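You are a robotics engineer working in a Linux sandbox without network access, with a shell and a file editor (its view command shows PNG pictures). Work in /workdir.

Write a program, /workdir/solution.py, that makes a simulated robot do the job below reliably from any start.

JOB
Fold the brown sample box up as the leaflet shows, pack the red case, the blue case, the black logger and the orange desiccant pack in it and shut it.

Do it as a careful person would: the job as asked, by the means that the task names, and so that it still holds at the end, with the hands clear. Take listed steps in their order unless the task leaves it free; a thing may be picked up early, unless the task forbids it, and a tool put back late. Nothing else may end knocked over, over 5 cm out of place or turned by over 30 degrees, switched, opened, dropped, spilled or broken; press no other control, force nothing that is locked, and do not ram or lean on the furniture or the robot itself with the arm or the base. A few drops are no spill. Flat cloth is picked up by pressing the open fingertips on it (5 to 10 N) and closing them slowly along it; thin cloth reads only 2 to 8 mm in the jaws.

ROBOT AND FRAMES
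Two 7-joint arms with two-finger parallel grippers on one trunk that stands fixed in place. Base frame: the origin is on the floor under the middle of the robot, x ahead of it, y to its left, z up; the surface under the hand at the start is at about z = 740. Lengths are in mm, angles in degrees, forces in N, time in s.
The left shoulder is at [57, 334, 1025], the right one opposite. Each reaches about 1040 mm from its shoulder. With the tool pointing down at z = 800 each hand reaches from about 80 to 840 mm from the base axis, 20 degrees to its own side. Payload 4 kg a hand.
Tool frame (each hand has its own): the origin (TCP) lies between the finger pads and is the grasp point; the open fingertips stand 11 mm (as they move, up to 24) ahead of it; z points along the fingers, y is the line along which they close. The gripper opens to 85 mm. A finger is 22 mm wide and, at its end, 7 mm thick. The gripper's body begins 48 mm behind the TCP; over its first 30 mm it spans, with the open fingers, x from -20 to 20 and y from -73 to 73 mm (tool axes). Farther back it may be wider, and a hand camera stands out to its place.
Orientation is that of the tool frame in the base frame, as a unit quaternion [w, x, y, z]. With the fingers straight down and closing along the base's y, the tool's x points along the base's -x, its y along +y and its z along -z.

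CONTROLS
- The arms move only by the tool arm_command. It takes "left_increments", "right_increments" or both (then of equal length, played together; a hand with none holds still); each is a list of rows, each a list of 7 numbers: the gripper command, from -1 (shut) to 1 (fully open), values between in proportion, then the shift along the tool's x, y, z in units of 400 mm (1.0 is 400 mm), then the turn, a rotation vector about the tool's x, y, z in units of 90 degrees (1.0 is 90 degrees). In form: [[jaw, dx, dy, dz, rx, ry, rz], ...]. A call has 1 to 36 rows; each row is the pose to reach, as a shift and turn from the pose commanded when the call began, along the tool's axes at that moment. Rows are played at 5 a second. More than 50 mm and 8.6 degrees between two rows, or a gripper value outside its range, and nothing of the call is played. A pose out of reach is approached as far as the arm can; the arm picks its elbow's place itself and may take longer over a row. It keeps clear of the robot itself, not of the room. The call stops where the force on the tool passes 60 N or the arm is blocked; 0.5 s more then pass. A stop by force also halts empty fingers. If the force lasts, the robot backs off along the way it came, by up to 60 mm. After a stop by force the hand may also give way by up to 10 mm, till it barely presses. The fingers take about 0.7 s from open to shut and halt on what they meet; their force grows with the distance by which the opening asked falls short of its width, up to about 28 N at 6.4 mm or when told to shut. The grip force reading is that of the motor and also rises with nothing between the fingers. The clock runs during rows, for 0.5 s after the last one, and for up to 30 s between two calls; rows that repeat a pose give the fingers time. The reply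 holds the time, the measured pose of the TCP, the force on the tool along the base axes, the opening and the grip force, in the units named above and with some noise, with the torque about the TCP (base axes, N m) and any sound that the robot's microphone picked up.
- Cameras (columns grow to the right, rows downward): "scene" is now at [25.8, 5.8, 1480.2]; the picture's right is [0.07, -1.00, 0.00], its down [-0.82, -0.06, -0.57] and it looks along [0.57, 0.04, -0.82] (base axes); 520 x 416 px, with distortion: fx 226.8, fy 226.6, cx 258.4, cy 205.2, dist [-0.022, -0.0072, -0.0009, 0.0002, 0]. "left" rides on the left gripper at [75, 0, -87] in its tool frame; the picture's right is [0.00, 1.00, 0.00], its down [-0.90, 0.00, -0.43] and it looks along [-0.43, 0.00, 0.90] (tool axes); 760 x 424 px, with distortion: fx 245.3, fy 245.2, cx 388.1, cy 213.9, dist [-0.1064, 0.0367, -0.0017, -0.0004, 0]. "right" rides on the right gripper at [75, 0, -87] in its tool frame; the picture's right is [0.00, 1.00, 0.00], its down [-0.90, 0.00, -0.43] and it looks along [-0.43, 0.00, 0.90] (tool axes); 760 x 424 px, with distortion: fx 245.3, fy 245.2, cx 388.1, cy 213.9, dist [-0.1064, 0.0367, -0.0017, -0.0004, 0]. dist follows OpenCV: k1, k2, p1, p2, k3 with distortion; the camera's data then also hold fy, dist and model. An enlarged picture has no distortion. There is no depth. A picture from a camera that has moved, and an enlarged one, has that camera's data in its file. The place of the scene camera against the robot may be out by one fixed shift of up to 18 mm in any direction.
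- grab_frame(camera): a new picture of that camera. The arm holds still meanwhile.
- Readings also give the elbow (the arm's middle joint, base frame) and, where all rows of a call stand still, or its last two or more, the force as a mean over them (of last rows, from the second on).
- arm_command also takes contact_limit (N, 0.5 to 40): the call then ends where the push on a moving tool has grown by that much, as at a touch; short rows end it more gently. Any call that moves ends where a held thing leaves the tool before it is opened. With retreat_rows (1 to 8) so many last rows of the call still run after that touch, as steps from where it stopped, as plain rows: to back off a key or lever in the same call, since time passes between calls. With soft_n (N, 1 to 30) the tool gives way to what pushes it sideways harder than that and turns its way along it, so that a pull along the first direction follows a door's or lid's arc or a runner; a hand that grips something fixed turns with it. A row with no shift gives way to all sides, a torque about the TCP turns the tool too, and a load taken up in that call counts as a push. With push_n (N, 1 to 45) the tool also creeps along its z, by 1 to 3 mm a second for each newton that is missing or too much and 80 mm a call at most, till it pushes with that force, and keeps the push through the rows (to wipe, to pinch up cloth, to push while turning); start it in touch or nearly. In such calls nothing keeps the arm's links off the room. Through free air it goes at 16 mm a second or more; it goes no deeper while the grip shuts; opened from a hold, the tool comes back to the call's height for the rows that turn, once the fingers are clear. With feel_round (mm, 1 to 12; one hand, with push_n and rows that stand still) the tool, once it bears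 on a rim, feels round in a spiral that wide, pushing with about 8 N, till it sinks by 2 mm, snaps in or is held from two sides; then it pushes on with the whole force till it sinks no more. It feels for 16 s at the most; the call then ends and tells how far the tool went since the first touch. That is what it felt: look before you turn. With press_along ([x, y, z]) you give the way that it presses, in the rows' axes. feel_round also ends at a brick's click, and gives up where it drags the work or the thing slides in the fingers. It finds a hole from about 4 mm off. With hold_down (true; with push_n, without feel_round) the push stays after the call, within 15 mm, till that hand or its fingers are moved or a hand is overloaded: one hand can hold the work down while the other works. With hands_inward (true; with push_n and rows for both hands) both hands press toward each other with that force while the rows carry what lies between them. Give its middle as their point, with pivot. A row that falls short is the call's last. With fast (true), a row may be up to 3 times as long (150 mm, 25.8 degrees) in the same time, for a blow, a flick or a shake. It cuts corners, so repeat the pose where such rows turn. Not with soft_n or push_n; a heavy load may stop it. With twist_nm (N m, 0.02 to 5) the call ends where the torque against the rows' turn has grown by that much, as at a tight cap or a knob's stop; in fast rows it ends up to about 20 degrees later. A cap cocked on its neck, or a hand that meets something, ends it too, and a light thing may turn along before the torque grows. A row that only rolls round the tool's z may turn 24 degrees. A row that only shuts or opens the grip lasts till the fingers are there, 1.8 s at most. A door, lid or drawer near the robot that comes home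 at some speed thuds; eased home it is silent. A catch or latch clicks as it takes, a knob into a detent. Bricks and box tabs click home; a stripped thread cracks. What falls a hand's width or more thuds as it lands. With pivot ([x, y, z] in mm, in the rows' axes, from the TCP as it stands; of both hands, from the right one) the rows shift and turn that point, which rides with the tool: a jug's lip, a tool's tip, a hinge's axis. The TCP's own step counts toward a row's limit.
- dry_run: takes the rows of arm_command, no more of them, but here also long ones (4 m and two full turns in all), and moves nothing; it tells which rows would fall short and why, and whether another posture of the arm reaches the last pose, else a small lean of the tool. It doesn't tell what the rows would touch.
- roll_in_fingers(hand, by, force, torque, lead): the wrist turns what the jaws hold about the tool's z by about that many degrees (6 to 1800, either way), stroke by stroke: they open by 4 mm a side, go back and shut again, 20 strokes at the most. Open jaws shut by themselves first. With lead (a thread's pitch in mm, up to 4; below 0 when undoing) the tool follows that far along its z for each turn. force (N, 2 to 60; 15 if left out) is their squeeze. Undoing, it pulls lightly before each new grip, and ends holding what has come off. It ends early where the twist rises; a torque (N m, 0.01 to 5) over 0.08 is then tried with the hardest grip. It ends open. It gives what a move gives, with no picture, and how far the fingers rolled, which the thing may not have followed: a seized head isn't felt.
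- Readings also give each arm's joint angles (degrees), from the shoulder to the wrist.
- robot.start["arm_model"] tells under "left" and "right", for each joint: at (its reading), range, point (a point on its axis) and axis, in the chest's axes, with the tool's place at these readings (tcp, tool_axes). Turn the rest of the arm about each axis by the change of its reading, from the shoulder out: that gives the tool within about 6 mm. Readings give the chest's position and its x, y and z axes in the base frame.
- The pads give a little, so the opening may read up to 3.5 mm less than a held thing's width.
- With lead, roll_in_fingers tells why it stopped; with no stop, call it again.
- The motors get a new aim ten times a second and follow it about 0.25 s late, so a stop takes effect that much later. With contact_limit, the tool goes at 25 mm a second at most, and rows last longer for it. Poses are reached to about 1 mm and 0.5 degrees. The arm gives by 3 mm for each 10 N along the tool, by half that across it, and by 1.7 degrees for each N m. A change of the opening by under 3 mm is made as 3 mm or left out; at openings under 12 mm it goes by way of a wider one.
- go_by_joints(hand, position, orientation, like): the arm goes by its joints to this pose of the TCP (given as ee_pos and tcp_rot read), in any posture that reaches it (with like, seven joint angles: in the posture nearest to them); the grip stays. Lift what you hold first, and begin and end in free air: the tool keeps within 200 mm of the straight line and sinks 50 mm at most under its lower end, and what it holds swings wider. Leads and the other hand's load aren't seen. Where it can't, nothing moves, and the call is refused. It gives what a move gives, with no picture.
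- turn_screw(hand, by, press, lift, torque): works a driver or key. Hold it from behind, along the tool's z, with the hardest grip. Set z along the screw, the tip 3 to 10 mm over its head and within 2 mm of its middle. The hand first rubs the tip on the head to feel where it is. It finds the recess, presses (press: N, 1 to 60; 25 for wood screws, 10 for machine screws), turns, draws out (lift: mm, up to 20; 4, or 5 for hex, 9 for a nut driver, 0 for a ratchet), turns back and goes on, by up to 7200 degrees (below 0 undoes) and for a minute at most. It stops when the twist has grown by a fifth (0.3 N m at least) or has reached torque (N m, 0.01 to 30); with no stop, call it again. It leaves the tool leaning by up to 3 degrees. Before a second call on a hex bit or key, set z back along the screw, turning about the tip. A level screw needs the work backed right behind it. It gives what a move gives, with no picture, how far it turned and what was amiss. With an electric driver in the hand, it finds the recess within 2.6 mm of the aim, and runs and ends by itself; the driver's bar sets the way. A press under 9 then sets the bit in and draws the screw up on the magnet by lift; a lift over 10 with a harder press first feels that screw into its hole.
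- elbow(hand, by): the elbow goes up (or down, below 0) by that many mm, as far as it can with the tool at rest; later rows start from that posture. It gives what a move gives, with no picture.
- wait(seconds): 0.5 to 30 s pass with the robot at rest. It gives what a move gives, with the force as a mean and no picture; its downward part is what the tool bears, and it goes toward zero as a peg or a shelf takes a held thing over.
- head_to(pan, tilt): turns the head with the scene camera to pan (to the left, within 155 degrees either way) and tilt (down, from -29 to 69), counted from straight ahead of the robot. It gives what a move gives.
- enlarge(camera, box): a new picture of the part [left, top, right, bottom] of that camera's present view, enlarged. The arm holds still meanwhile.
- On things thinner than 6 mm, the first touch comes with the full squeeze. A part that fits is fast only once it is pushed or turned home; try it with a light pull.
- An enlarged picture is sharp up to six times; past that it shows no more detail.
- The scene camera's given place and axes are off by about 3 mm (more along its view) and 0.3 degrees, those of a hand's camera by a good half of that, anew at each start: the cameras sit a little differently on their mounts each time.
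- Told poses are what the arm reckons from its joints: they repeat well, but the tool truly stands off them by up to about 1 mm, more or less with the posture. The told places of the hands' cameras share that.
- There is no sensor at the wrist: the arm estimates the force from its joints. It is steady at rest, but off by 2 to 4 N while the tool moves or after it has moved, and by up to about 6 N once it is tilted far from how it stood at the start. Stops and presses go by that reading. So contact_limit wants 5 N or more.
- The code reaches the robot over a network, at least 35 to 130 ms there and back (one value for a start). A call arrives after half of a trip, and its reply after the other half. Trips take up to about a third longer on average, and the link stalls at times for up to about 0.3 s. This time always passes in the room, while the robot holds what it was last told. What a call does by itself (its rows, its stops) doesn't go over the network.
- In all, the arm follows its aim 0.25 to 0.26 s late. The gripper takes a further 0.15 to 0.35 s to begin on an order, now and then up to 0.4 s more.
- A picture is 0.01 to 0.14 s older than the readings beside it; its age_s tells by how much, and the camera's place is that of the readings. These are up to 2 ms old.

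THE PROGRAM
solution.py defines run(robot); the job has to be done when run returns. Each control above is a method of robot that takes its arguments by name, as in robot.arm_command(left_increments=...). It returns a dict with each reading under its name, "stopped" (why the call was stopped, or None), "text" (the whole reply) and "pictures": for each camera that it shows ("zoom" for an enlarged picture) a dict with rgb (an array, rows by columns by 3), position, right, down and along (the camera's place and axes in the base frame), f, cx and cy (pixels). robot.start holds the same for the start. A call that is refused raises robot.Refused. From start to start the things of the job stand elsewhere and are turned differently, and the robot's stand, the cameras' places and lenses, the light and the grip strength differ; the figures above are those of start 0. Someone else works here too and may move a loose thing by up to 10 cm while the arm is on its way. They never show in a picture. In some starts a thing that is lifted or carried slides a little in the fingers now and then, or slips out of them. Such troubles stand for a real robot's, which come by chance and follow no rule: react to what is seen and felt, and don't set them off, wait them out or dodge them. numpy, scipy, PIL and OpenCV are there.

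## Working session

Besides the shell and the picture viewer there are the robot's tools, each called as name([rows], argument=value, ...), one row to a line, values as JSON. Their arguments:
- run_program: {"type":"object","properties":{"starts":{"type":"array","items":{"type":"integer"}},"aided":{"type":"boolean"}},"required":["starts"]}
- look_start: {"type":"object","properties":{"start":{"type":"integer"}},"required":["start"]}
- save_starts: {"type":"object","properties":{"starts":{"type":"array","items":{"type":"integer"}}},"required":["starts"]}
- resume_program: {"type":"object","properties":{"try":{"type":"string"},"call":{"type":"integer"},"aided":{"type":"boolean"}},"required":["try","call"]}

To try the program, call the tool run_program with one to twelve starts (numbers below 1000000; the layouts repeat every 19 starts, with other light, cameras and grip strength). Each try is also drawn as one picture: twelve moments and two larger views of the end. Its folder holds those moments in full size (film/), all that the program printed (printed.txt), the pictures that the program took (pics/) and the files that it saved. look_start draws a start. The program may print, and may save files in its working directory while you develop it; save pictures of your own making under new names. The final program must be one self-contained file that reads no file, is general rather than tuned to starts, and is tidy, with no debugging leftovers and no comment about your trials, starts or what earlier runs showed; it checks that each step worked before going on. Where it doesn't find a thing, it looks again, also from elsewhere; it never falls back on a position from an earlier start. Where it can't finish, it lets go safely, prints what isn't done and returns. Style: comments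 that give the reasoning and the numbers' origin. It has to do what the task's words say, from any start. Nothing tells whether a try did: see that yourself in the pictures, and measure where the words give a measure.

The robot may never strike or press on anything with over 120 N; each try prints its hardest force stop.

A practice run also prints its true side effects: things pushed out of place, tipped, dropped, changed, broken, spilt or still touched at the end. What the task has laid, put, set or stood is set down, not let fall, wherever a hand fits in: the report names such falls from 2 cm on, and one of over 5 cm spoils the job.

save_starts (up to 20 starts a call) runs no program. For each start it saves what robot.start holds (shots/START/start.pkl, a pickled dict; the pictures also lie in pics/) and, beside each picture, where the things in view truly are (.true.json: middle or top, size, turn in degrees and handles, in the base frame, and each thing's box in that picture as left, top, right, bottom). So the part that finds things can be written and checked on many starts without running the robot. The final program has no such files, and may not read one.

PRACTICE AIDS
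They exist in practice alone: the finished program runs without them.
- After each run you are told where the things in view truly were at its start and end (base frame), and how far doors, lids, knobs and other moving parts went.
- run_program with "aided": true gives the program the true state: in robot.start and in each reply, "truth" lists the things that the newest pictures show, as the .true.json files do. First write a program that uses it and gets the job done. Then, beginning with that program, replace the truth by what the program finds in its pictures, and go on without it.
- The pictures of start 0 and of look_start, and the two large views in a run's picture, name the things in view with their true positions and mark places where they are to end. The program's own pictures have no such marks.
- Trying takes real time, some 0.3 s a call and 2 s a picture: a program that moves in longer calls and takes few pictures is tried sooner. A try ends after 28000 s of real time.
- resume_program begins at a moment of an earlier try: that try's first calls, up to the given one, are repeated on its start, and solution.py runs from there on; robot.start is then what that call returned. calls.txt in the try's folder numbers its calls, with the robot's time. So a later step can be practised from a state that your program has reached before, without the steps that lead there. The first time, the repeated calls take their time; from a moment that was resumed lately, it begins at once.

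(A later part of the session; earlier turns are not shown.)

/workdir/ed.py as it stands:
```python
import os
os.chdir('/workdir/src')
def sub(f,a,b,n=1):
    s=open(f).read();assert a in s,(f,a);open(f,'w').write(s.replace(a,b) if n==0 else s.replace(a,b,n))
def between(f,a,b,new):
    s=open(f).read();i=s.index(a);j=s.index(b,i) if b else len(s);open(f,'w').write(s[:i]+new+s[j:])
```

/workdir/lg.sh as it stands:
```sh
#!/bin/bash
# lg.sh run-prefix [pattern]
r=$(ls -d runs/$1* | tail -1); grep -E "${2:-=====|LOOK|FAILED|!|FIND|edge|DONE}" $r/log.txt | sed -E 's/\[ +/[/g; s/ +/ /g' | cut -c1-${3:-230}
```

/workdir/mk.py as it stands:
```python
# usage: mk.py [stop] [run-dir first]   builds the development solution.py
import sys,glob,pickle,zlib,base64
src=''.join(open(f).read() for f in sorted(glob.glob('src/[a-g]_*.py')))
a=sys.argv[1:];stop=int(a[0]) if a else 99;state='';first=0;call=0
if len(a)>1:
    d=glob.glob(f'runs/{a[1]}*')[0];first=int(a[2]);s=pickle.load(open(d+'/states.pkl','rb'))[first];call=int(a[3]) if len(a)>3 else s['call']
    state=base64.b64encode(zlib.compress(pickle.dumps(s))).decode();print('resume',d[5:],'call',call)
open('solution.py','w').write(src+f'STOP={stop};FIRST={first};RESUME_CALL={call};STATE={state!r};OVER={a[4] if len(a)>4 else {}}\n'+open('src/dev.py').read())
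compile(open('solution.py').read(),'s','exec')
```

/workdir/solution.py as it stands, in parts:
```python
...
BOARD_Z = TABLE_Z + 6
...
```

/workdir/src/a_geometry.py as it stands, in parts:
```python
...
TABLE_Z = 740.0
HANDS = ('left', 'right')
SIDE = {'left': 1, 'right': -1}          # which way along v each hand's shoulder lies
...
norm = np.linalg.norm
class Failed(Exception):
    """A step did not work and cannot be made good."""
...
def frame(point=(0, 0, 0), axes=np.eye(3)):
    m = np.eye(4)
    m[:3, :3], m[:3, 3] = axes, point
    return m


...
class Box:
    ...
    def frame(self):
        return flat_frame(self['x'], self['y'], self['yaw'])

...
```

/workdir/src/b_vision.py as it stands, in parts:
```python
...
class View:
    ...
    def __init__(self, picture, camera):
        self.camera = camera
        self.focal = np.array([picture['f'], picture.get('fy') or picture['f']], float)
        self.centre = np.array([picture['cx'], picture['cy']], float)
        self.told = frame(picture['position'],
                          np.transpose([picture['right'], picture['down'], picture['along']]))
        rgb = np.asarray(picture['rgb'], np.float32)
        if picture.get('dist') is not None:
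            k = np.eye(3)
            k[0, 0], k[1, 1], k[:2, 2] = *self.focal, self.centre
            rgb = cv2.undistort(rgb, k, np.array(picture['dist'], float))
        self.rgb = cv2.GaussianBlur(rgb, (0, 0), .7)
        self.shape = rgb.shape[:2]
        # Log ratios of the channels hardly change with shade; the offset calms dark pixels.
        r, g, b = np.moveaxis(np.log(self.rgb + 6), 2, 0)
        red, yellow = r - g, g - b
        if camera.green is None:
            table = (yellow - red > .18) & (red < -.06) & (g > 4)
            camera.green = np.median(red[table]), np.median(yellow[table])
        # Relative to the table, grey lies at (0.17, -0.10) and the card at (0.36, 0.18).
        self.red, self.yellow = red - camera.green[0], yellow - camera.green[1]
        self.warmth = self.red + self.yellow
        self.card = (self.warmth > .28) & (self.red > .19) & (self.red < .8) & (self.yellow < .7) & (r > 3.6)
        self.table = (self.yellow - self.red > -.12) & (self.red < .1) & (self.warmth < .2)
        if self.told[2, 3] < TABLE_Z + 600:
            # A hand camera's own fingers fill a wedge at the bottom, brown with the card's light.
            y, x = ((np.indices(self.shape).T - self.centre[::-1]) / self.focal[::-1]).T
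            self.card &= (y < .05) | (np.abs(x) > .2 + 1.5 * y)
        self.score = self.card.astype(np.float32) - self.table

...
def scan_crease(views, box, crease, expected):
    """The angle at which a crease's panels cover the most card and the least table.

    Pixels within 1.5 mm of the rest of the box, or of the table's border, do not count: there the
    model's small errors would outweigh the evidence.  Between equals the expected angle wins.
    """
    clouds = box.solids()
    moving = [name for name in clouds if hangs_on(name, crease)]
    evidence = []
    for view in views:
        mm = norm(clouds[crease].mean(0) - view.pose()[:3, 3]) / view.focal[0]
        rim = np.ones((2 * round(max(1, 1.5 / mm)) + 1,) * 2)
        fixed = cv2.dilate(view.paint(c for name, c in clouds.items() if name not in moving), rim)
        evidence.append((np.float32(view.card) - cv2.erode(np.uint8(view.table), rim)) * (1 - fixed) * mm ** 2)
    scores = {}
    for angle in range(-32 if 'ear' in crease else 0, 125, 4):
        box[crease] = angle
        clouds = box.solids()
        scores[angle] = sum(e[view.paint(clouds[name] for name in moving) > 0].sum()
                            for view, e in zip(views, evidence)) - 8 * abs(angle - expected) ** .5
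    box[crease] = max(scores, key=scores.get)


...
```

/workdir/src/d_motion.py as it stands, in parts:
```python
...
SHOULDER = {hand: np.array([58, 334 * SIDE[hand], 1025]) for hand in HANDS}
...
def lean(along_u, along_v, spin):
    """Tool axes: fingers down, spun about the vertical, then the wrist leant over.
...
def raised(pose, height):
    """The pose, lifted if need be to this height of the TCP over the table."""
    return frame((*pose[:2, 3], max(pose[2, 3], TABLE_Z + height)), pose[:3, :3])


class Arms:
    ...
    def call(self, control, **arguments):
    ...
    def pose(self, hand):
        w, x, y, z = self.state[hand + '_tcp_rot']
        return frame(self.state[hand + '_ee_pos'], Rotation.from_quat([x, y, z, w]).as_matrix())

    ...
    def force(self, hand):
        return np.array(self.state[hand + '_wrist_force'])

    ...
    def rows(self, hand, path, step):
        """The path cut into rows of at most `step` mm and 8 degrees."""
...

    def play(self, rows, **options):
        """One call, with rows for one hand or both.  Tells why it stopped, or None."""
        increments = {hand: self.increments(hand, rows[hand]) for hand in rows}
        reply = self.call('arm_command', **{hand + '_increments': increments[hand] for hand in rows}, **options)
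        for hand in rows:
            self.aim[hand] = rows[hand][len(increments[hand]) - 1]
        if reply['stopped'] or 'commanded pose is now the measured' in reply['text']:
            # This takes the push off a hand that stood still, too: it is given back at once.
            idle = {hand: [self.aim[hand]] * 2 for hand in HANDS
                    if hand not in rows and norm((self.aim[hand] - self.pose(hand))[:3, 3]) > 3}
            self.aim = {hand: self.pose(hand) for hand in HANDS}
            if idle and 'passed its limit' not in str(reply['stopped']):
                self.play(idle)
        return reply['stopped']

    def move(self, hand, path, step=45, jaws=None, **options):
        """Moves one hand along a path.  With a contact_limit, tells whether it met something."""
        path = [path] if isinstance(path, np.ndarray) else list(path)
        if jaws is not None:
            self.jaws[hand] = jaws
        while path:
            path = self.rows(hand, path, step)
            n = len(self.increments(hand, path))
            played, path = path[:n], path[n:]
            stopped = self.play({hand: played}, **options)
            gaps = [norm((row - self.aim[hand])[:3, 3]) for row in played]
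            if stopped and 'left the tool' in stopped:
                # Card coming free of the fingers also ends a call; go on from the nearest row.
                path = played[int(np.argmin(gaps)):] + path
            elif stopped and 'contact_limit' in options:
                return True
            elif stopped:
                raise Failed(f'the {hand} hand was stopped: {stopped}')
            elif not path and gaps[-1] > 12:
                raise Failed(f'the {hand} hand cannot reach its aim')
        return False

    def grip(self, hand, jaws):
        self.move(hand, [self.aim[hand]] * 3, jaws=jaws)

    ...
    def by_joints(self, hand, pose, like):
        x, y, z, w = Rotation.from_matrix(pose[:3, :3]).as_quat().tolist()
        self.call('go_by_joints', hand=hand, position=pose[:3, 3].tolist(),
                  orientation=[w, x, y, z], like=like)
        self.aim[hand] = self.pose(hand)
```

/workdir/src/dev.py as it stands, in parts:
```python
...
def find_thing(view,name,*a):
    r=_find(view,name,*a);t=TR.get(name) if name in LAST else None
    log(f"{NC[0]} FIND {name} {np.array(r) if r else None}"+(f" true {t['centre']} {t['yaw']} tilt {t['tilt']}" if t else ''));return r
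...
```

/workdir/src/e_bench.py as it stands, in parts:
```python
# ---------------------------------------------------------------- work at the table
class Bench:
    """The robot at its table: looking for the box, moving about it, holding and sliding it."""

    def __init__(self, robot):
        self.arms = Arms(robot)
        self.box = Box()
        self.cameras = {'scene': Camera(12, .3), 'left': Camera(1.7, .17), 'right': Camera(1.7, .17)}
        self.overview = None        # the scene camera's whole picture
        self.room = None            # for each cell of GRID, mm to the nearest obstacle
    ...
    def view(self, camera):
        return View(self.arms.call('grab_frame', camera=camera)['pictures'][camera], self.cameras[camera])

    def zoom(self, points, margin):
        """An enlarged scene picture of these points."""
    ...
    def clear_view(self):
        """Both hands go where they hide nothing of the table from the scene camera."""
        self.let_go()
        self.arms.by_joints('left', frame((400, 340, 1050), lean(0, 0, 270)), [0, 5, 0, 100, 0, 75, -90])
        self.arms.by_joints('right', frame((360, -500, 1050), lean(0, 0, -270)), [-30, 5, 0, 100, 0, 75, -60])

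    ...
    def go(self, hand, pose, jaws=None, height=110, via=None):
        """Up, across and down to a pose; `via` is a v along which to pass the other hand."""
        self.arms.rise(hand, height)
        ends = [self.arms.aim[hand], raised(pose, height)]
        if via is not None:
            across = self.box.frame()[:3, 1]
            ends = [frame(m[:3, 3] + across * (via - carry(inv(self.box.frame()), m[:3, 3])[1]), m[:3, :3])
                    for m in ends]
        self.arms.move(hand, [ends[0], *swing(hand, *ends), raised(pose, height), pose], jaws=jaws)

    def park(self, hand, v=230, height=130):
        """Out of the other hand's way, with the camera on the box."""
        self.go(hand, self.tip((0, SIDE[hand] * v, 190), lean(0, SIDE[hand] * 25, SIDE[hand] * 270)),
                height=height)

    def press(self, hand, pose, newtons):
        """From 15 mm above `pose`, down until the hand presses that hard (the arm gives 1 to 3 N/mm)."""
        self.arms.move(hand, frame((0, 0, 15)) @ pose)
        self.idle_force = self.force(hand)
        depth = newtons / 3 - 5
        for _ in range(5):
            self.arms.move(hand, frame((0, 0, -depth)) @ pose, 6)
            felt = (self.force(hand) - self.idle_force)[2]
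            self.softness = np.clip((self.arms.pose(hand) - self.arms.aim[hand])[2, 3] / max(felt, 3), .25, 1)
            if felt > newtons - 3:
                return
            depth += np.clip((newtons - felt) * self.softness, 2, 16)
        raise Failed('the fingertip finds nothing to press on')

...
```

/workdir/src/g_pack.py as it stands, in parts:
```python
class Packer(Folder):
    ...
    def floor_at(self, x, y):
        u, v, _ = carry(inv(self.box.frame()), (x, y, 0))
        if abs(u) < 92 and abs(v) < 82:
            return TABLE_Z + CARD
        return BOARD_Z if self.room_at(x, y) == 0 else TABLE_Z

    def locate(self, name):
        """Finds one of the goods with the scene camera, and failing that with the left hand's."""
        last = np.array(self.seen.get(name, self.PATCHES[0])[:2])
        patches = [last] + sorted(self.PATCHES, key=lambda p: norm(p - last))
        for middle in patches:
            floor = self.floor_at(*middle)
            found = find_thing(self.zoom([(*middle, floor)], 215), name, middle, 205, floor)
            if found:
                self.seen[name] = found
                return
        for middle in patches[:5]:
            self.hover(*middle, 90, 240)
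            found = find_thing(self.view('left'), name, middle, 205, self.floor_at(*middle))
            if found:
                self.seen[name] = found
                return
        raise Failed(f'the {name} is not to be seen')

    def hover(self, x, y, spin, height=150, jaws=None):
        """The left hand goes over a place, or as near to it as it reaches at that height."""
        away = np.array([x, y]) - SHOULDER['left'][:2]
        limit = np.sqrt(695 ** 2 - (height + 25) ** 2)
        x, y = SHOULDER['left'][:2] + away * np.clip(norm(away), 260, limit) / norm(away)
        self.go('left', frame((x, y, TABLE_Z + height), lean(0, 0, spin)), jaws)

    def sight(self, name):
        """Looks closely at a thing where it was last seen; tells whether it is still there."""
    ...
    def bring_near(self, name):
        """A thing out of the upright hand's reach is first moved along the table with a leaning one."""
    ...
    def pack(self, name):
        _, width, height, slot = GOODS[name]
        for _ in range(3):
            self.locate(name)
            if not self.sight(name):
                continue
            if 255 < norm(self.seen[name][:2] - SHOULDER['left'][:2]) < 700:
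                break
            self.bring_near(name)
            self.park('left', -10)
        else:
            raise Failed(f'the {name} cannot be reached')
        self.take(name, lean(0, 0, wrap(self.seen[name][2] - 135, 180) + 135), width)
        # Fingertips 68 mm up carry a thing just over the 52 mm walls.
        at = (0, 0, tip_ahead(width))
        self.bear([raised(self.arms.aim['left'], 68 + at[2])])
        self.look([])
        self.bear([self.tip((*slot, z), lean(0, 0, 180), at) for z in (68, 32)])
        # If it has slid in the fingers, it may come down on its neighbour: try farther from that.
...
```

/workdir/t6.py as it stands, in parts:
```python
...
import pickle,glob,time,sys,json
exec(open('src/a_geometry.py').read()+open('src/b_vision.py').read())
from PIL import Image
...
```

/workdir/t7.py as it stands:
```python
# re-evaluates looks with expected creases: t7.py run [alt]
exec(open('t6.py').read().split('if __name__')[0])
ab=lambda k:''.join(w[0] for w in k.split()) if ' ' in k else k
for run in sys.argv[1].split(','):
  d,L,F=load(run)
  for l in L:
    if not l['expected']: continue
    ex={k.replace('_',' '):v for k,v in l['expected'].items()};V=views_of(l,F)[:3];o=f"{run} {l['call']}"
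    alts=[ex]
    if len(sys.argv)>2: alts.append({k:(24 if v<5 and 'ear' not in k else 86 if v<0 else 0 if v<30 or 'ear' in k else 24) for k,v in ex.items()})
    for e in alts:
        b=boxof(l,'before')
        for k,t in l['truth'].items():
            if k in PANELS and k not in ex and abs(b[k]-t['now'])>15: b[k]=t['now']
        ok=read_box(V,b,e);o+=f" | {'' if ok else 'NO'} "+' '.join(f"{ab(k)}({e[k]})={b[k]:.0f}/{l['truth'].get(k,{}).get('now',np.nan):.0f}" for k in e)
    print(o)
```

View /workdir/v/a.png

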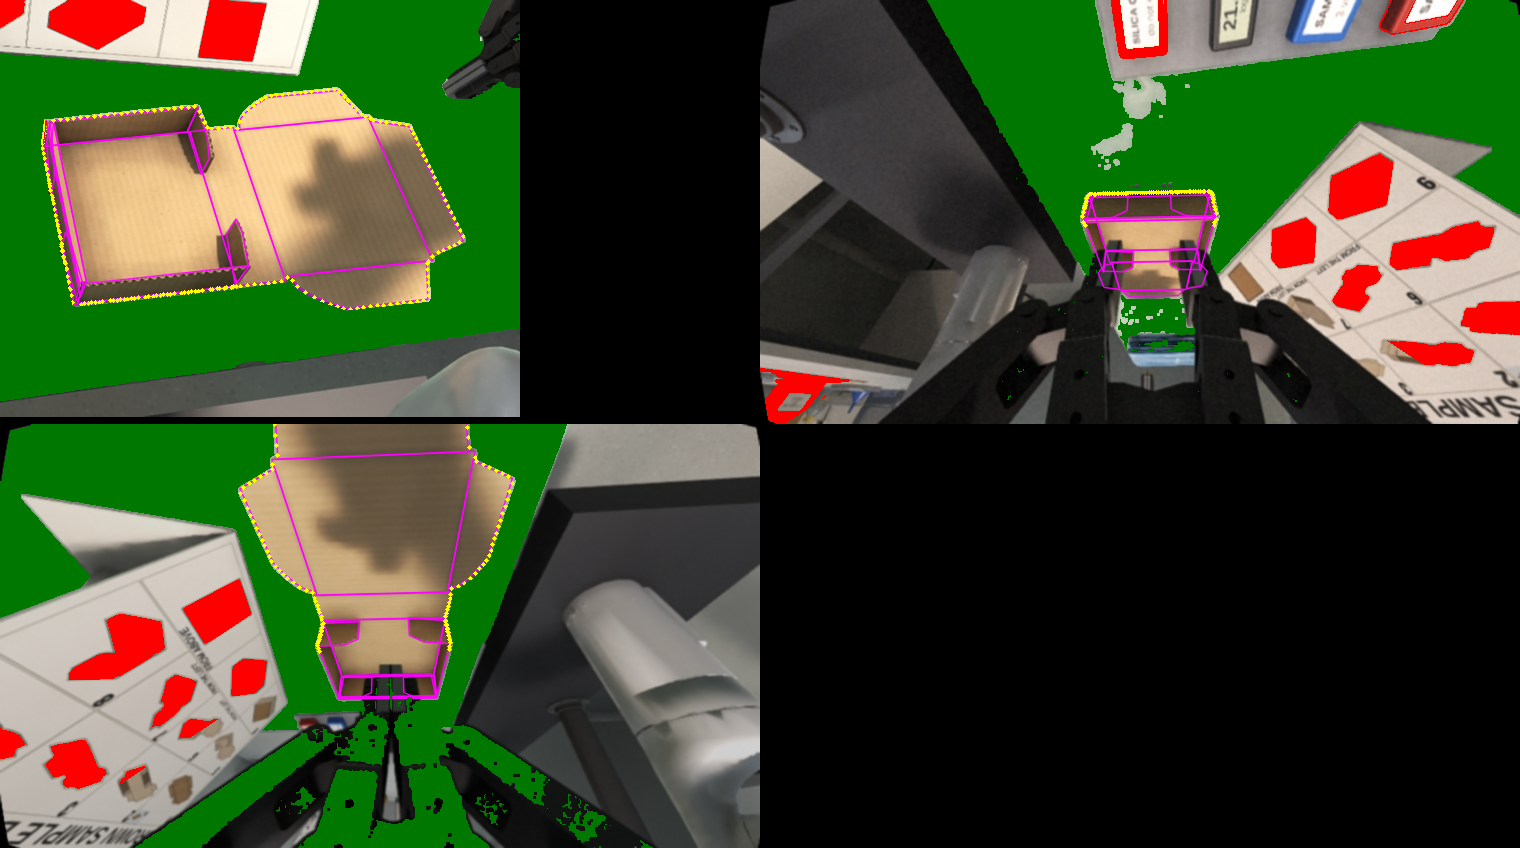

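```bash
cd /workdir && python3 - <<'E'
from ed import *
between('b_vision.py','        self.card = (self.warmth','        self.score = self','''        usable = np.maximum(r, g) > 3.65         # darker than this are only the grippers
        if self.told[2, 3] < TABLE_Z + 600:
            # A hand camera's own fingers fill a wedge at the bottom and mirror what lies below.
            y, x = ((np.indices(self.shape).T - self.centre[::-1]) / self.focal[::-1]).T
            usable &= (y < .05) | (np.abs(x) > .2 + 1.5 * y)
        self.card = usable & (self.warmth > .28) & (self.red > .19) & (self.red < .8) & (self.yellow < .7)
        self.table = usable & (self.yellow - self.red > -.12) & (self.red < .1) & (self.warmth < .2)
''')
sub('b_vision.py',"range(-32 if 'ear' in crease else 0, 125, 4)","range(-32 if 'ear' in crease else 0, max(100, expected + 15), 4)")
sub('e_bench.py',"190), lean(0, SIDE[hand] * 25,","190), lean(0, SIDE[hand] * 35,")
E
cd /workdir; python3 t7.py 039,040 | cut -c1-100 | grep -E "fw|ear|fe"; python3 mk.py 17 040 11 279 "{'front wall':89}"
```

```text
039 91 |  ns(87)=89/88 nfe(-15)=-28/-27 nbe(-15)=-26/-27
039 124 |  fs(87)=88/87 ffe(-15)=-14/-13 fbe(-15)=-14/-13
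039 173 |  ffe(86)=84/88
039 181 |  nfe(86)=84/85
039 207 |  fw(50)=35/50 wt(10)=9/-0 iw(20)=29/10
039 220 |  fw(90)=90/90 wt(90)=88/53 iw(85)=84/121
039 233 |  fw(90)=53/52 wt(92)=12/28 iw(88)=90/73
039 255 |  fw(90)=59/60 wt(90)=38/43 iw(85)=84/79
039 269 |  fw(90)=53/52 wt(92)=8/29 iw(88)=90/73
040 219 |  fw(90)=91/90 wt(52)=53/50 iw(120)=120/122
040 235 |  fw(90)=90/89 wt(92)=92/94 iw(88)=88/86
resume 040_start15 call 279
```

```bash
cd /workdir && python3 mk.py 17 040 11 277 "{'front wall':89}"
```

```text
resume 040_start15 call 277
```

resume_program(try="040_start15", call=277, aided=true)

```text
start 15: the program ran to its end; ended at 866 s after 213 calls; force stops 0; side effects: none; picture: runs/041_start15/film.png
truly, at the start (base frame, mm): brown sample box middle [358.0, -205.0, 741.0], turned 172.0 degrees; red case middle [588.0, 73.0, 755.0], turned 97.0 degrees; brown sample box inside top [358.0, -206.0, 743.0], turned 172.0 degrees; blue case middle [516.0, 68.0, 755.0], turned 90.0 degrees; black logger middle [445.0, 63.0, 754.0], turned 96.0 degrees; orange desiccant pack middle [373.0, 59.0, 755.0], turned 92.0 degrees; leaflet middle [656.0, -283.0, 873.0], turned -104.0 degrees; brown sample box left side middle [473.0, -221.0, 741.0], turned to 0.0 degrees (shut 90.0, open 0.0); brown sample box left front ear middle [487.0, -114.0, 741.0], turned to -0.0 degrees (shut 90.0, open 0.0); goods board middle [480.0, 66.0, 743.0], turned 94.0 degrees; manifold y valve middle [532.0, 329.0, 785.0], turned 90.0 degrees; brown sample box left back ear middle [458.0, -325.0, 741.0], turned to 0.0 degrees (shut 90.0, open 0.0); brown sample box front wall middle [373.0, -100.0, 741.0], turned to -0.0 degrees (shut 90.0, open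 0.0); manifold y valve middle [632.0, 329.0, 785.0], turned 90.0 degrees; brown sample box wall top middle [376.0, -73.0, 741.0], turned to -0.0 degrees (shut 90.0, open 0.0); brown sample box inner wall middle [380.0, -46.0, 741.0], turned to -0.0 degrees (shut 90.0, open 0.0)
truly, at the end (base frame, mm): brown sample box middle [345.0, -164.0, 741.0], turned -180.0 degrees; red case middle [381.0, -196.0, 752.0], turned 180.0 degrees; brown sample box inside top [345.0, -165.0, 743.0], turned -180.0 degrees; blue case middle [382.0, -135.0, 752.0], turned 179.0 degrees; black logger middle [305.0, -138.0, 751.0], turned -180.0 degrees; orange desiccant pack middle [303.0, -196.0, 752.0], turned -180.0 degrees; brown sample box lid flap middle [346.0, -418.0, 867.0], turned to 51.2 degrees (shut 90.0, open 0.0); brown sample box left back ear middle [410.0, -244.0, 766.0], turned to 85.3 degrees (shut 90.0, open 0.0); brown sample box left side middle [437.0, -163.0, 766.0], turned to 89.5 degrees (shut 90.0, open 0.0); brown sample box wall top middle [345.0, -85.0, 789.0], turned to 92.8 degrees (shut 90.0, open 0.0); brown sample box lid middle [346.0, -352.0, 807.0], turned to 1.7 degrees (shut 90.0, open 0.0); brown sample box back wall middle [346.0, -266.0, 754.0], turned to 30.4 degrees (shut 90.0, open 0.0); brown sample box right lid wing middle [261.0, -345.0, 824.0], turned to 95.5 degrees (shut 90.0, open 0.0); brown sample box left lid wing middle [431.0, -344.0, 824.0], turned to 95.0 degrees (shut 90.0, open 0.0); brown sample box right back ear middle [281.0, -245.0, 766.0], turned to 84.1 degrees (shut 90.0, open 0.0); brown sample box inner wall middle [345.0, -89.0, 766.0], turned to 86.3 degrees (shut 90.0, open 0.0)
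truly, parts that move: brown sample box left side turns from 90 (shut) to 0 (open) degrees: 0 at the start, 0 to 89.8 on the way, 89.5 at the end; brown sample box left front ear turns from 90 (shut) to 0 (open) degrees: -0 at the start, -0 to 91 on the way, 89.6 at the end; brown sample box left back ear turns from 90 (shut) to 0 (open) degrees: 0 at the start, 0 to 88.8 on the way, 85.3 at the end; brown sample box front wall turns from 90 (shut) to 0 (open) degrees: -0 at the start, -0 to 90.6 on the way, 89.4 at the end; brown sample box wall top turns from 90 (shut) to 0 (open) degrees: -0 at the start, -0 to 94.9 on the way, 92.8 at the end; brown sample box inner wall turns from 90 (shut) to 0 (open) degrees: -0 at the start, -0 to 126.1 on the way, 86.3 at the end; brown sample box back wall turns from 90 (shut) to 0 (open) degrees: 0.3 at the start, -0.9 to 78.5 on the way, 30.4 at the end; brown sample box right back ear turns from 90 (shut) to 0 (open) degrees: 82.7 at the start, 82.5 to 88.8 on the way, 84.1 at the end
packing the orange pack: the fingers landed on something by the orange pack
finished 490
```

```bash
cd /workdir && ./lg.sh 041 | sed -E 's/ (fbe|nbe|fs|ns|nfe|ffe|fw|wt|iw)=[-0-9/]+\b( |$)/ /g' | sed -E 's/ (fbe|nbe|fs|ns|nfe|ffe|fw|wt|iw)=[-0-9/]+\b( |$)/ /g'
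```

```text
284 LOOK recover:969<recover:1356 0.4s at [346.2 -167.5 -0.8] ERR[0.2 -1.5 0.2] n444 r0.54 ns=91 nbe=74/83* 
===== 11 raise the back wall call 284 t 517.4
287 LOOK hold:757<raise_back:1083 0.3s at [346.3 -167.3 -0.9] ERR[0.3 -1.3 0.1] n249 r0.41 ns=92/90 nbe=74/83* 
293 LOOK hold:761<raise_back:1083 0.2s at [347.8 -171.7 -0.8] ERR[0.8 -0.7 0.2] n200 r0.49 ns=92/90 nbe=74/83* 
308 LOOK measure:972<raise_back:1087 0.5s at [346.6 -167.5 -0.5] ERR[0.6 -0.5 -0.5] n231 r0.44 flap=26/23 nbe=74/82* 
315 LOOK hold:757<raise_back:1096 0.2s at [346. -165.7 -0.3] ERR[0. -0.7 -0.3] n268 r0.36 flap=57/58 fs=90/90 
320 LOOK hold:761<raise_back:1096 0.3s at [345.9 -166. -0.3] ERR[-0.1 -1. -0.3] n216 r0.38 flap=56/58 fs=91/90 
327 LOOK hold:757<raise_back:1107 0.2s at [345.1 -165.1 -0.3] ERR[0.1 -1.5 -0.3] n236 r0.31 bw=32/31 flap=56/58 nbe=74/84* 
332 LOOK hold:761<raise_back:1107 0.3s at [345. -165.1 -0.2] ERR[0. -0.4 -0.2] n217 r0.31 bw=32/31 flap=56/58 nbe=74/84* 
337 LOOK raise_back:1110<until:957 0.6s at [345.2 -166.2 -0.2] ERR[0.2 -1.6 -0.2] n274 r0.34 bw=32/31 flap=31/32 nbe=74/84* 
337 DONE at [345.2 -166.2 -0.2] ERR[0.2 -1.6 -0.2] n274 r0.34 bw=32/31 flap=31/32 nbe=74/84* 
===== 12 fold the flap call 337 t 601.0
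345 LOOK measure:972<fold_flap:1122 0.5s at [345.3 -166. -0.1] ERR[0.3 -0.4 -0.1] n260 r0.29 bw=32/31 flap=50/51 nbe=74/84* 
345 DONE at [345.3 -166. -0.1] ERR[0.3 -0.4 -0.1] n260 r0.29 bw=32/31 flap=50/51 nbe=74/84* 
===== 13 fold the far wing call 345 t 621.9
360 LOOK measure:972<fold:1134 0.6s at [345.2 -165.7 -0.2] ERR[0.2 -0.1 -0.2] n288 r0.30 bw=32/31 flap=52/51 nbe=74/84* fw=27/22
368 LOOK measure:972<fold:1138 0.6s at [345.4 -165.9 -0.3] ERR[0.4 -1.3 -0.3] n281 r0.34 bw=32/31 flap=52/51 nbe=74/84* fw=88/95*
368 DONE at [345.4 -165.9 -0.3] ERR[0.4 -1.3 -0.3] n281 r0.34 bw=32/31 flap=52/51 nbe=74/84* fw=88/95*
===== 14 fold the near wing call 368 t 671.0
382 LOOK measure:972<fold:1134 0.7s at [345.7 -165.2 0. ] ERR[-0.3 -0.6 0. ] n205 r0.26 bw=32/31 flap=50/51 nbe=74/84* nw=22/24 fw=90/95
390 LOOK measure:972<fold:1138 0.6s at [345.7 -165.3 0.2] ERR[0.7 -0.7 0.2] n270 r0.25 bw=32/31 flap=51/51 nbe=74/84* nw=94/96 fw=91/95
390 DONE at [345.7 -165.3 0.2] ERR[0.7 -0.7 0.2] n270 r0.25 bw=32/31 flap=51/51 nbe=74/84* nw=94/96 fw=91/95
===== 15 let the lid up call 390 t 718.2
397 LOOK release_lid:1151<run:1471 0.9s at [345.6 -165. -0.1] ERR[0.6 -1. -0.1] n363 r0.42 bw=32 flap=52/51 nw=94/96 fw=97/95
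397 DONE at [345.6 -165. -0.1] ERR[0.6 -1. -0.1] n363 r0.42 bw=32 flap=52/51 nw=94/96 fw=97/95
===== 16 pack the goods call 397 t 731.6
398 FIND red case [589.1 72.3 97. ] true [588.0, 73.0, 755.0] 97.0 tilt 0
399 FIND orange pack [373. 58.5 92. ] true [373.0, 59.0, 755.0] 92.0 tilt 0
400 FIND blue case [517.5 67.5 90. ] true [516.0, 68.0, 755.0] 90.0 tilt 0
401 FIND black logger [445.1 62.6 95. ] true [445.0, 63.0, 754.0] 96.0 tilt 0
402 FIND black logger [445.1 62.6 95. ] true [445.0, 63.0, 754.0] 96.0 tilt 0
405 FIND black logger [444. 63.5 96. ] true [445.0, 63.0, 754.0] 96.0 tilt 0
410 LOOK pack:1337<until:957 0.2s at [345.8 -164.7 -0. ] ERR[0.8 -0.7 -0. ] n226 r0.35 bw=32 flap=52/51 nw=94 fw=97/95
 ! 413 ["stopped in row 16 (left hand): the force on the tool changed by as much as was asked; the commanded pose now lies on the row's line, as far along as the tool got"]
418 FIND black logger [304.3 -138.7 0. ] true [305.0, -138.0, 751.0] -180.0 tilt 0
419 FIND blue case [517.5 67.5 90. ] true [516.0, 68.0, 755.0] 90.0 tilt 0
421 FIND blue case [516.5 68. 89. ] true [516.0, 68.0, 755.0] 90.0 tilt 0
426 LOOK pack:1337<until:957 0.2s at [345.8 -164.8 -0. ] ERR[0.8 -0.8 -0. ] n226 r0.34 bw=32 flap=52/51 nw=95 fw=97/95
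 ! 429 ["stopped in row 16 (left hand): the force on the tool changed by as much as was asked; the commanded pose now lies on the row's line, as far along as the tool got"]
434 FIND blue case [382.3 -138.3 0. ] true [383.0, -138.0, 752.0] 180.0 tilt 0
435 FIND orange pack [373. 58.5 92. ] true [373.0, 59.0, 755.0] 92.0 tilt 0
437 FIND orange pack [373. 59. 92.] true [373.0, 59.0, 755.0] 92.0 tilt 0
 ! 439 ["stopped in row 8 (left hand): the force on the tool changed by as much as was asked; the commanded pose now lies on the row's line, as far along as the tool got"]
449 LOOK recover:969<recover:1356 0.3s at [345.7 -165.1 -0.1] ERR[0.7 -1.1 -0.1] n443 r0.47 bw=32/30 flap=52/51 nw=95/96 fw=97/95
450 FIND orange pack [407.4 74. 93. ] true [407.0, 75.0, 755.0] 92.0 tilt 0
453 FIND orange pack [406.9 74.5 92. ] true [407.0, 75.0, 755.0] 92.0 tilt 0
458 LOOK pack:1337<until:957 0.2s at [345.8 -164.7 -0. ] ERR[0.8 -0.7 -0. ] n223 r0.39 bw=32 flap=52/51 nw=95/96 fw=97/95
 ! 461 ["stopped in row 15 (left hand): the force on the tool changed by as much as was asked; the commanded pose now lies on the row's line, as far along as the tool got"]
466 FIND orange pack [302.8 -196.2 0. ] true [303.0, -196.0, 752.0] -180.0 tilt 0
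467 FIND red case None true [588.0, 73.0, 755.0] 97.0 tilt 0
468 FIND red case None true [588.0, 73.0, 755.0] 97.0 tilt 0
469 FIND red case None true [588.0, 73.0, 755.0] 97.0 tilt 0
470 FIND red case None true [588.0, 73.0, 755.0] 97.0 tilt 0
471 FIND red case None true [588.0, 73.0, 755.0] 97.0 tilt 0
472 FIND red case None true [588.0, 73.0, 755.0] 97.0 tilt 0
473 FIND red case None true [588.0, 73.0, 755.0] 97.0 tilt 0
475 FIND red case [588.9 73.8 97. ] true [588.0, 73.0, 755.0] 97.0 tilt 0
477 FIND red case [587.6 74.7 97. ] true [588.0, 73.0, 755.0] 97.0 tilt 0
482 LOOK pack:1337<until:957 0.2s at [345.8 -164.7 -0. ] ERR[0.8 -0.7 -0. ] n226 r0.36 bw=32/30 flap=52/51 nbe=74/84* nw=95/96 fw=96/95
 ! 485 ["stopped in row 17 (left hand): the force on the tool changed by as much as was asked; the commanded pose now lies on the row's line, as far along as the tool got"]
490 FIND red case [380.8 -196.7 -1. ] true [381.0, -196.0, 752.0] 180.0 tilt 0
490 DONE at [345.8 -164.7 -0. ] ERR[0.8 -0.7 -0. ] n226 r0.36 bw=32/30 flap=52/51 nbe=74/84* nw=95/96 fw=96/95
```

```bash
cd /workdir && python3 - <<'E'
from ed import *
between('d_motion.py','    def play(','    def move(','''    def play(self, rows, **options):
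        """One call, with rows for one hand or both.  Tells why it stopped, or None."""
        increments = {hand: self.increments(hand, rows[hand]) for hand in rows}
        reply = self.call('arm_command', **{hand + '_increments': increments[hand] for hand in rows}, **options)
        for hand in rows:
            self.aim[hand] = rows[hand][len(increments[hand]) - 1]
            if "on the row's line" in reply['text']:        # a touch; these are all made straight down
                self.aim[hand] = frame((0, 0, (self.pose(hand) - self.aim[hand])[2, 3])) @ self.aim[hand]
        if 'commanded pose is now the measured' in reply['text']:
            # This takes the push off a hand that stood still, too: it is given back at once.
            idle = {hand: [self.aim[hand]] * 2 for hand in HANDS
                    if hand not in rows and norm((self.aim[hand] - self.pose(hand))[:3, 3]) > 3}
            self.aim = {hand: self.pose(hand) for hand in HANDS}
            if idle and 'passed its limit' not in str(reply['stopped']):
                self.play(idle)
        return reply['stopped']

''')
sub('d_motion.py','''    def grip(self''','''    def settle(self, hand):
        """In free air, makes up for the arm's sag and for the rounding of the readings."""
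        aim = self.aim[hand]
        miss = (self.pose(hand) - aim)[:3, 3]
        if 1.2 < norm(miss) < 15 and norm(self.force(hand)) < 6:
            self.aim[hand] = frame(miss) @ aim
            self.move(hand, aim)

    def grip(self''')
sub('e_bench.py',"raised(pose, height), pose], jaws=jaws)\n","raised(pose, height), pose], jaws=jaws)\n        self.arms.settle(hand)\n")
between('g_pack.py','    def locate','    def hover','''    def spot(self, name, view, middle):
        found = find_thing(view, name, middle, 205, self.floor_at(*middle))
        if found:
            self.seen[name] = found
        return found

    def locate(self, name):
        """Finds one of the goods with the scene camera, and failing that with the left hand's."""
        last = np.array(self.seen.get(name, self.PATCHES[0])[:2])
        patches = [last] + sorted(self.PATCHES, key=lambda p: norm(p - last))
        for i, middle in enumerate([last] + patches):
            if i == 1:
                self.go('left', frame(CLEAR['left'], lean(0, 0, 180)))
            if self.spot(name, self.zoom([(*middle, BOARD_Z)], 215), middle):
                return
        for middle in patches[:5]:
            self.hover(*middle, 90, 240)
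            if self.spot(name, self.view('left'), middle):
                return
        raise Failed(f'the {name} is not to be seen')

''')
sub('g_pack.py',"""        for _ in range(3):
            self.locate(name)
            if not self.sight(name):
                continue
            if 255 < norm(self.seen[name][:2] - SHOULDER['left'][:2]) < 700:
                break
            self.bring_near(name)
            self.park('left', -10)
""","""        for _ in range(5):
            if not self.sight(name):
                self.locate(name)
            elif 255 < norm(self.seen[name][:2] - SHOULDER['left'][:2]) < 700:
                break
            else:
                self.bring_near(name)
""")
sub('e_bench.py',"""        self.arms.by_joints('left', frame((400, 340, 1050), lean""","""        self.arms.by_joints('left', frame(CLEAR['left'], lean""")
sub('e_bench.py',"frame((360, -500, 1050), lean","frame(CLEAR['right'], lean")
sub('e_bench.py',"class Bench:","# With their hands here, the arms hide nothing of the work from the scene camera.\nCLEAR = {'left': (400, 340, 1050), 'right': (360, -500, 1050)}\n\n\nclass Bench:")
sub('e_bench.py','''        """Both hands go where they hide nothing of the table from the scene camera."""\n''','''        """The joint angles put the elbows up and leave joint 7 room for every later spin."""\n''')
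E
cd /workdir; python3 mk.py 99 041 17
```

```text
resume 041_start15 call 490
```

resume_program(try="041_start15", call=490, aided=true)

```text
start 15: the program ran to its end; ended at 936 s after 35 calls; force stops 0; side effects: none; picture: runs/042_start15/film.png
truly, at the start (base frame, mm): brown sample box middle [358.0, -205.0, 741.0], turned 172.0 degrees; red case middle [588.0, 73.0, 755.0], turned 97.0 degrees; brown sample box inside top [358.0, -206.0, 743.0], turned 172.0 degrees; blue case middle [516.0, 68.0, 755.0], turned 90.0 degrees; black logger middle [445.0, 63.0, 754.0], turned 96.0 degrees; orange desiccant pack middle [373.0, 59.0, 755.0], turned 92.0 degrees; leaflet middle [656.0, -283.0, 873.0], turned -104.0 degrees; brown sample box left side middle [473.0, -221.0, 741.0], turned to 0.0 degrees (shut 90.0, open 0.0); brown sample box left front ear middle [487.0, -114.0, 741.0], turned to -0.0 degrees (shut 90.0, open 0.0); goods board middle [480.0, 66.0, 743.0], turned 94.0 degrees; manifold y valve middle [532.0, 329.0, 785.0], turned 90.0 degrees; brown sample box left back ear middle [458.0, -325.0, 741.0], turned to 0.0 degrees (shut 90.0, open 0.0); brown sample box front wall middle [373.0, -100.0, 741.0], turned to -0.0 degrees (shut 90.0, open 0.0); manifold y valve middle [632.0, 329.0, 785.0], turned 90.0 degrees; brown sample box wall top middle [376.0, -73.0, 741.0], turned to -0.0 degrees (shut 90.0, open 0.0); brown sample box inner wall middle [380.0, -46.0, 741.0], turned to -0.0 degrees (shut 90.0, open 0.0)
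truly, at the end (base frame, mm): brown sample box middle [347.0, -161.0, 741.0], turned 179.0 degrees; brown sample box wall top middle [348.0, -82.0, 789.0], turned to 92.5 degrees (shut 90.0, open 0.0); brown sample box front wall middle [348.0, -79.0, 766.0], turned to 89.4 degrees (shut 90.0, open 0.0); goods board middle [480.0, 66.0, 743.0], turned 94.0 degrees; brown sample box inner wall middle [348.0, -86.0, 766.0], turned to 86.7 degrees (shut 90.0, open 0.0); brown sample box back wall middle [345.0, -243.0, 766.0], turned to 87.4 degrees (shut 90.0, open 0.0); brown sample box lid flap middle [348.0, -90.0, 769.0], turned to 86.6 degrees (shut 90.0, open 0.0); brown sample box right front ear middle [285.0, -81.0, 766.0], turned to 89.6 degrees (shut 90.0, open 0.0); brown sample box right back ear middle [281.0, -238.0, 766.0], turned to 89.4 degrees (shut 90.0, open 0.0); brown sample box lid middle [346.0, -168.0, 789.0], turned to 93.0 degrees (shut 90.0, open 0.0); brown sample box left lid wing middle [432.0, -166.0, 771.0], turned to 94.3 degrees (shut 90.0, open 0.0); brown sample box right lid wing middle [261.0, -163.0, 771.0], turned to 94.7 degrees (shut 90.0, open 0.0); brown sample box right side middle [255.0, -159.0, 766.0], turned to 89.5 degrees (shut 90.0, open 0.0); brown sample box left side middle [438.0, -162.0, 766.0], turned to 89.5 degrees (shut 90.0, open 0.0); manifold y valve middle [532.0, 329.0, 785.0], turned 90.0 degrees; leaflet middle [656.0, -283.0, 873.0], turned -104.0 degrees
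truly, parts that move: brown sample box left side turns from 90 (shut) to 0 (open) degrees: 0 at the start, 0 to 89.8 on the way, 89.5 at the end; brown sample box left front ear turns from 90 (shut) to 0 (open) degrees: -0 at the start, -0 to 89.6 on the way, 89.6 at the end; brown sample box left back ear turns from 90 (shut) to 0 (open) degrees: 0 at the start, 0 to 90 on the way, 89.4 at the end; brown sample box front wall turns from 90 (shut) to 0 (open) degrees: -0 at the start, -0 to 89.6 on the way, 89.4 at the end; brown sample box wall top turns from 90 (shut) to 0 (open) degrees: -0 at the start, -0 to 93.4 on the way, 92.5 at the end; brown sample box inner wall turns from 90 (shut) to 0 (open) degrees: -0 at the start, -0 to 86.7 on the way, 86.7 at the end; brown sample box lid turns from 90 (shut) to 0 (open) degrees: 0 at the start, -0.1 to 93 on the way, 93 at the end; brown sample box lid flap turns from 90 (shut) to 0 (open) degrees: 0.5 at the start, -2.9 to 102.8 on the way, 86.6 at the end
finished 525
```

```bash
cd /workdir && cat > fl.sh <<'E'
#!/bin/bash
# drops the settled panels from log lines
sed -E 's/ (fbe|nbe|fs|ns|nfe|ffe|wt|iw)=[-0-9/]+\*?//g; s/<until:[0-9]+//'
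E
chmod +x fl.sh; ./lg.sh 042 . | ./fl.sh
```

```text
===== 17 shut the lid call 490 t 866.0
491 go:736<shut:1193 L[43.8 86.7 66.3] e[-1.2 0.7 0.1] F[-0.7 -0.6 -0.6] w0 | fw=95 flap=51 fw=89 lid=2 nw=96
492 settle:577<go:737 L[45.4 85.9 65.3] e[0.4 -0.2 -0.9] F[-0.9 -0.5 -0.6] w0 | fw=95 flap=51 fw=89 lid=2 nw=96
494 LOOK shut:1194 0.3s at [345.8 -164.8 -0. ] ERR[0.8 -0.8 -0. ] n259 r0.30 fw=89/89 bw=32 flap=52/51 nw=95/96 fw=97/95
495 shut:1195 L[45.3 84.8 49. ] e[0.3 -1.1 4.7] F[-3. 1. 9.] w0 | fw=95 flap=51 fw=90 lid=2 nw=96
496 go:730<shut:1196 R[-0.9 -229.4 200.5] e[-0.9 0.5 0.2] F[0.3 1.7 0.5] w0 | fw=95 flap=51 fw=90 lid=2 nw=96
497 go:736<shut:1196 R[-15.6 -329.8 13.8] e[-0.6 0.2 -0.2] F[-0.3 0.3 0.5] w0 | flap=51 fw=89 lid=2
498 shut:1197 R[-15.3 -82.4 132.3] e[-0.3 0.2 0.5] F[0. -0.8 0.5] w0 | bw=87 fw=95 flap=51 fw=89 lid=11 nw=96
500 shut:1200 R[-15.1 -21.7 103.5] e[-0.1 -0.1 0.2] F[0.4 -0.4 1.8] w0 | bw=90 fw=95 flap=51 fw=89 lid=48 nw=95
501 shut:1201 L[44.6 124.6 149.8] e[-0.5 -0.4 -0.2] F[0.4 -0.9 -1.2] w0 | bw=90 fw=95 flap=51 lid=48 nw=95
502 shut:1202 R[-14.8 -13.1 92.7] e[0.1 0.2 0.6] F[1.4 -0.1 3.7] w0 | bw=90 fw=95 flap=51 lid=58 nw=95
505 LOOK shut:1203 0.8s at [345.8 -163.4 -0.1] ERR[-0.2 -0.4 -0.1] n274 r0.32 fw=90 bw=91/90 lid=57/58 flap=51/51 nw=96/95 fw=97/95
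506 shut:1205 L[15.9 80.8 108.4] e[0.8 -0.2 -0.1] F[-0.5 -0.7 1.1] w0 | bw=88 fw=95 flap=60 fw=89 lid=64 nw=95
507 shut:1206 R[-14.8 -111.3 40. ] e[0.1 -0.2 -0.1] F[-1.6 1. 0.3] w0 | bw=88 fw=95 flap=60 fw=89 lid=64
510 LOOK shut:1207 0.8s at [346.3 -164.4 -0.2] ERR[0.3 -0.4 -0.2] n277 r0.32 fw=90/89 bw=88/88 lid=65/64 flap=53/60* nw=96 fw=97/95
511 shut:1208 R[-15.2 -91.7 40.1] e[-0.2 -0.6 0. ] F[0.7 -2. 0.6] w0 | bw=89 fw=95 flap=62 fw=89 lid=63 nw=95
512 shut:1210 L[15.8 79.9 52.3] e[0.8 1.1 -0.5] F[2.1 2.8 1. ] w0 | bw=89 fw=95 flap=103 fw=89 lid=81
513 shut:1211 L[15.3 98.3 51.3] e[0.3 -0.4 -0.5] F[-0.3 -2. -0.2] w0 | bw=88 flap=93 fw=89 lid=82 nw=95
514 shut:1213 L[15.3 54.2 79.5] e[0.3 -0.7 -0.5] F[-0.6 -0.9 0.2] w0 | bw=86 fw=95 flap=92 fw=89 lid=83
515 shut:1214 L[15.2 54. 52.6] e[0.2 -0.9 -0.4] F[-0.8 -1. 0.7] w0 | bw=87 fw=94 flap=87 fw=89 lid=93
517 shut:1216 L[14.8 54.1 109.8] e[-0.2 -0.8 -0.2] F[-0.4 -1.3 -0.5] w0 | bw=87 flap=87 fw=89 lid=93 nw=95
518 shut:1217 R[-14.8 -116.1 40.3] e[0.2 0. 0.2] F[-1. 1.6 0. ] w0 | bw=87 fw=94 flap=87 fw=89 lid=93
519 go:736<park:741 L[-0.4 228.9 189.5] e[-0.6 -1.1 -0.6] F[-0.7 -0.4 -0.6] w0 | bw=87 fw=94 flap=87 lid=93 nw=95
520 settle:577<go:737 L[1. 230.1 189.8] e[0.8 0.2 -0.3] F[-1.4 -0.3 -0.6] w0 | bw=87 fw=94 flap=87 lid=93 nw=95
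521 go:730<park:741 R[-15.3 -116.5 110.7] e[-0.3 -0.3 0.4] F[-2.4 0.3 -0.9] w0 | bw=87 fw=94 flap=87 lid=93 nw=95
522 go:736<park:741 R[0.1 -230.3 190.1] e[0.1 -0.3 0. ] F[-1.3 0.5 0.5] w0 | bw=87 flap=87 fw=89 lid=93
525 LOOK shut:1220 0.9s at [346.5 -161.4 -0.9] ERR[-0.5 -0.4 0.1] n438 r0.58 fw=90/89 bw=88/87 lid=88/93 flap=84/87 nw=95 fw=97
525 DONE at [346.5 -161.4 -0.9] ERR[-0.5 -0.4 0.1] n438 r0.58 fw=90/89 bw=88/87 lid=88/93 flap=84/87 nw=95 fw=97
```

View /workdir/runs/042_start15/film.png

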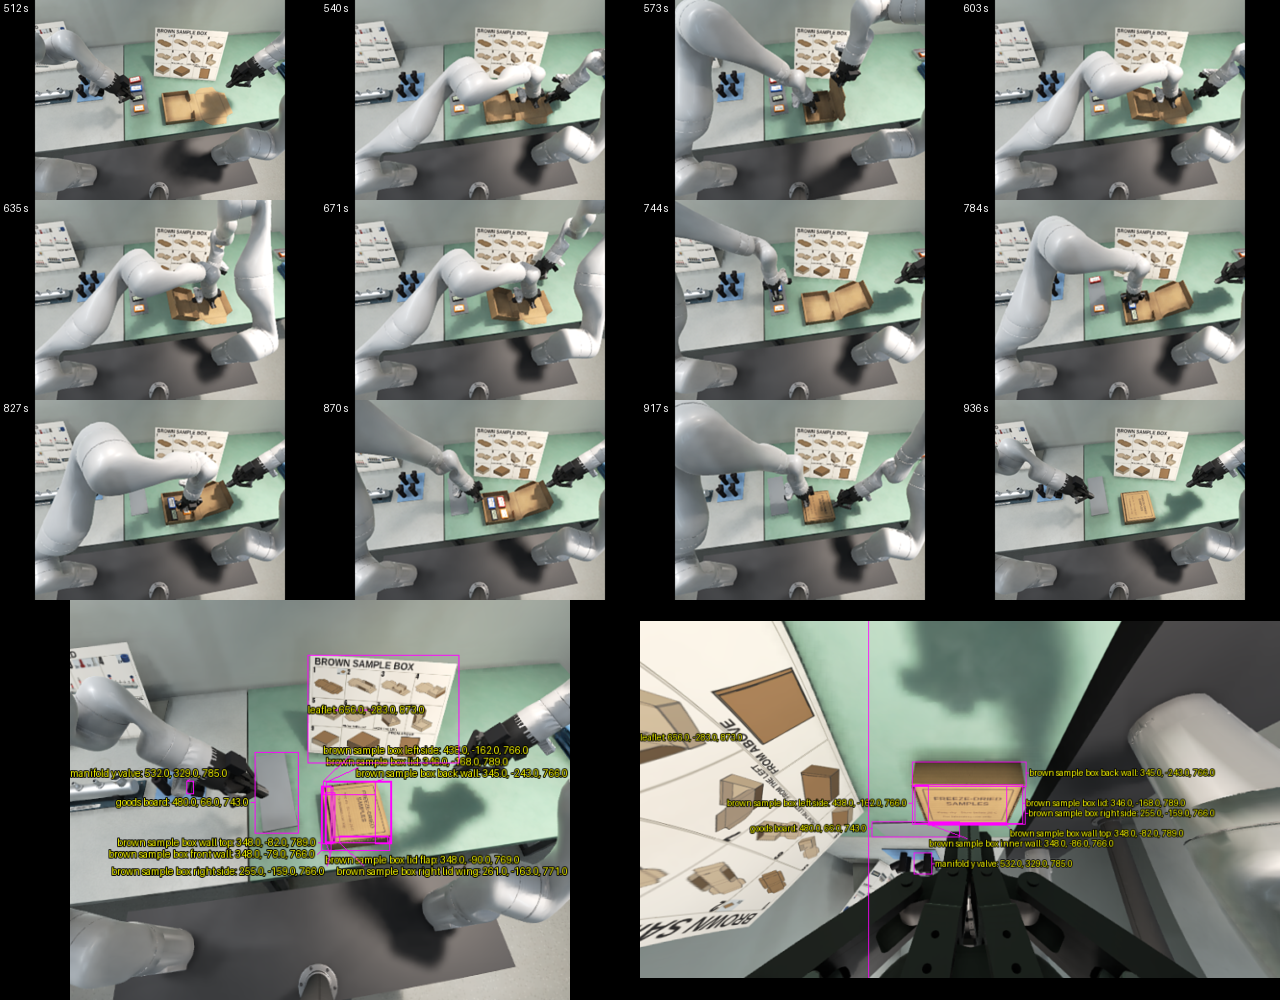

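```bash
cd /workdir && python3 mk.py
```

```text
(no output)
```

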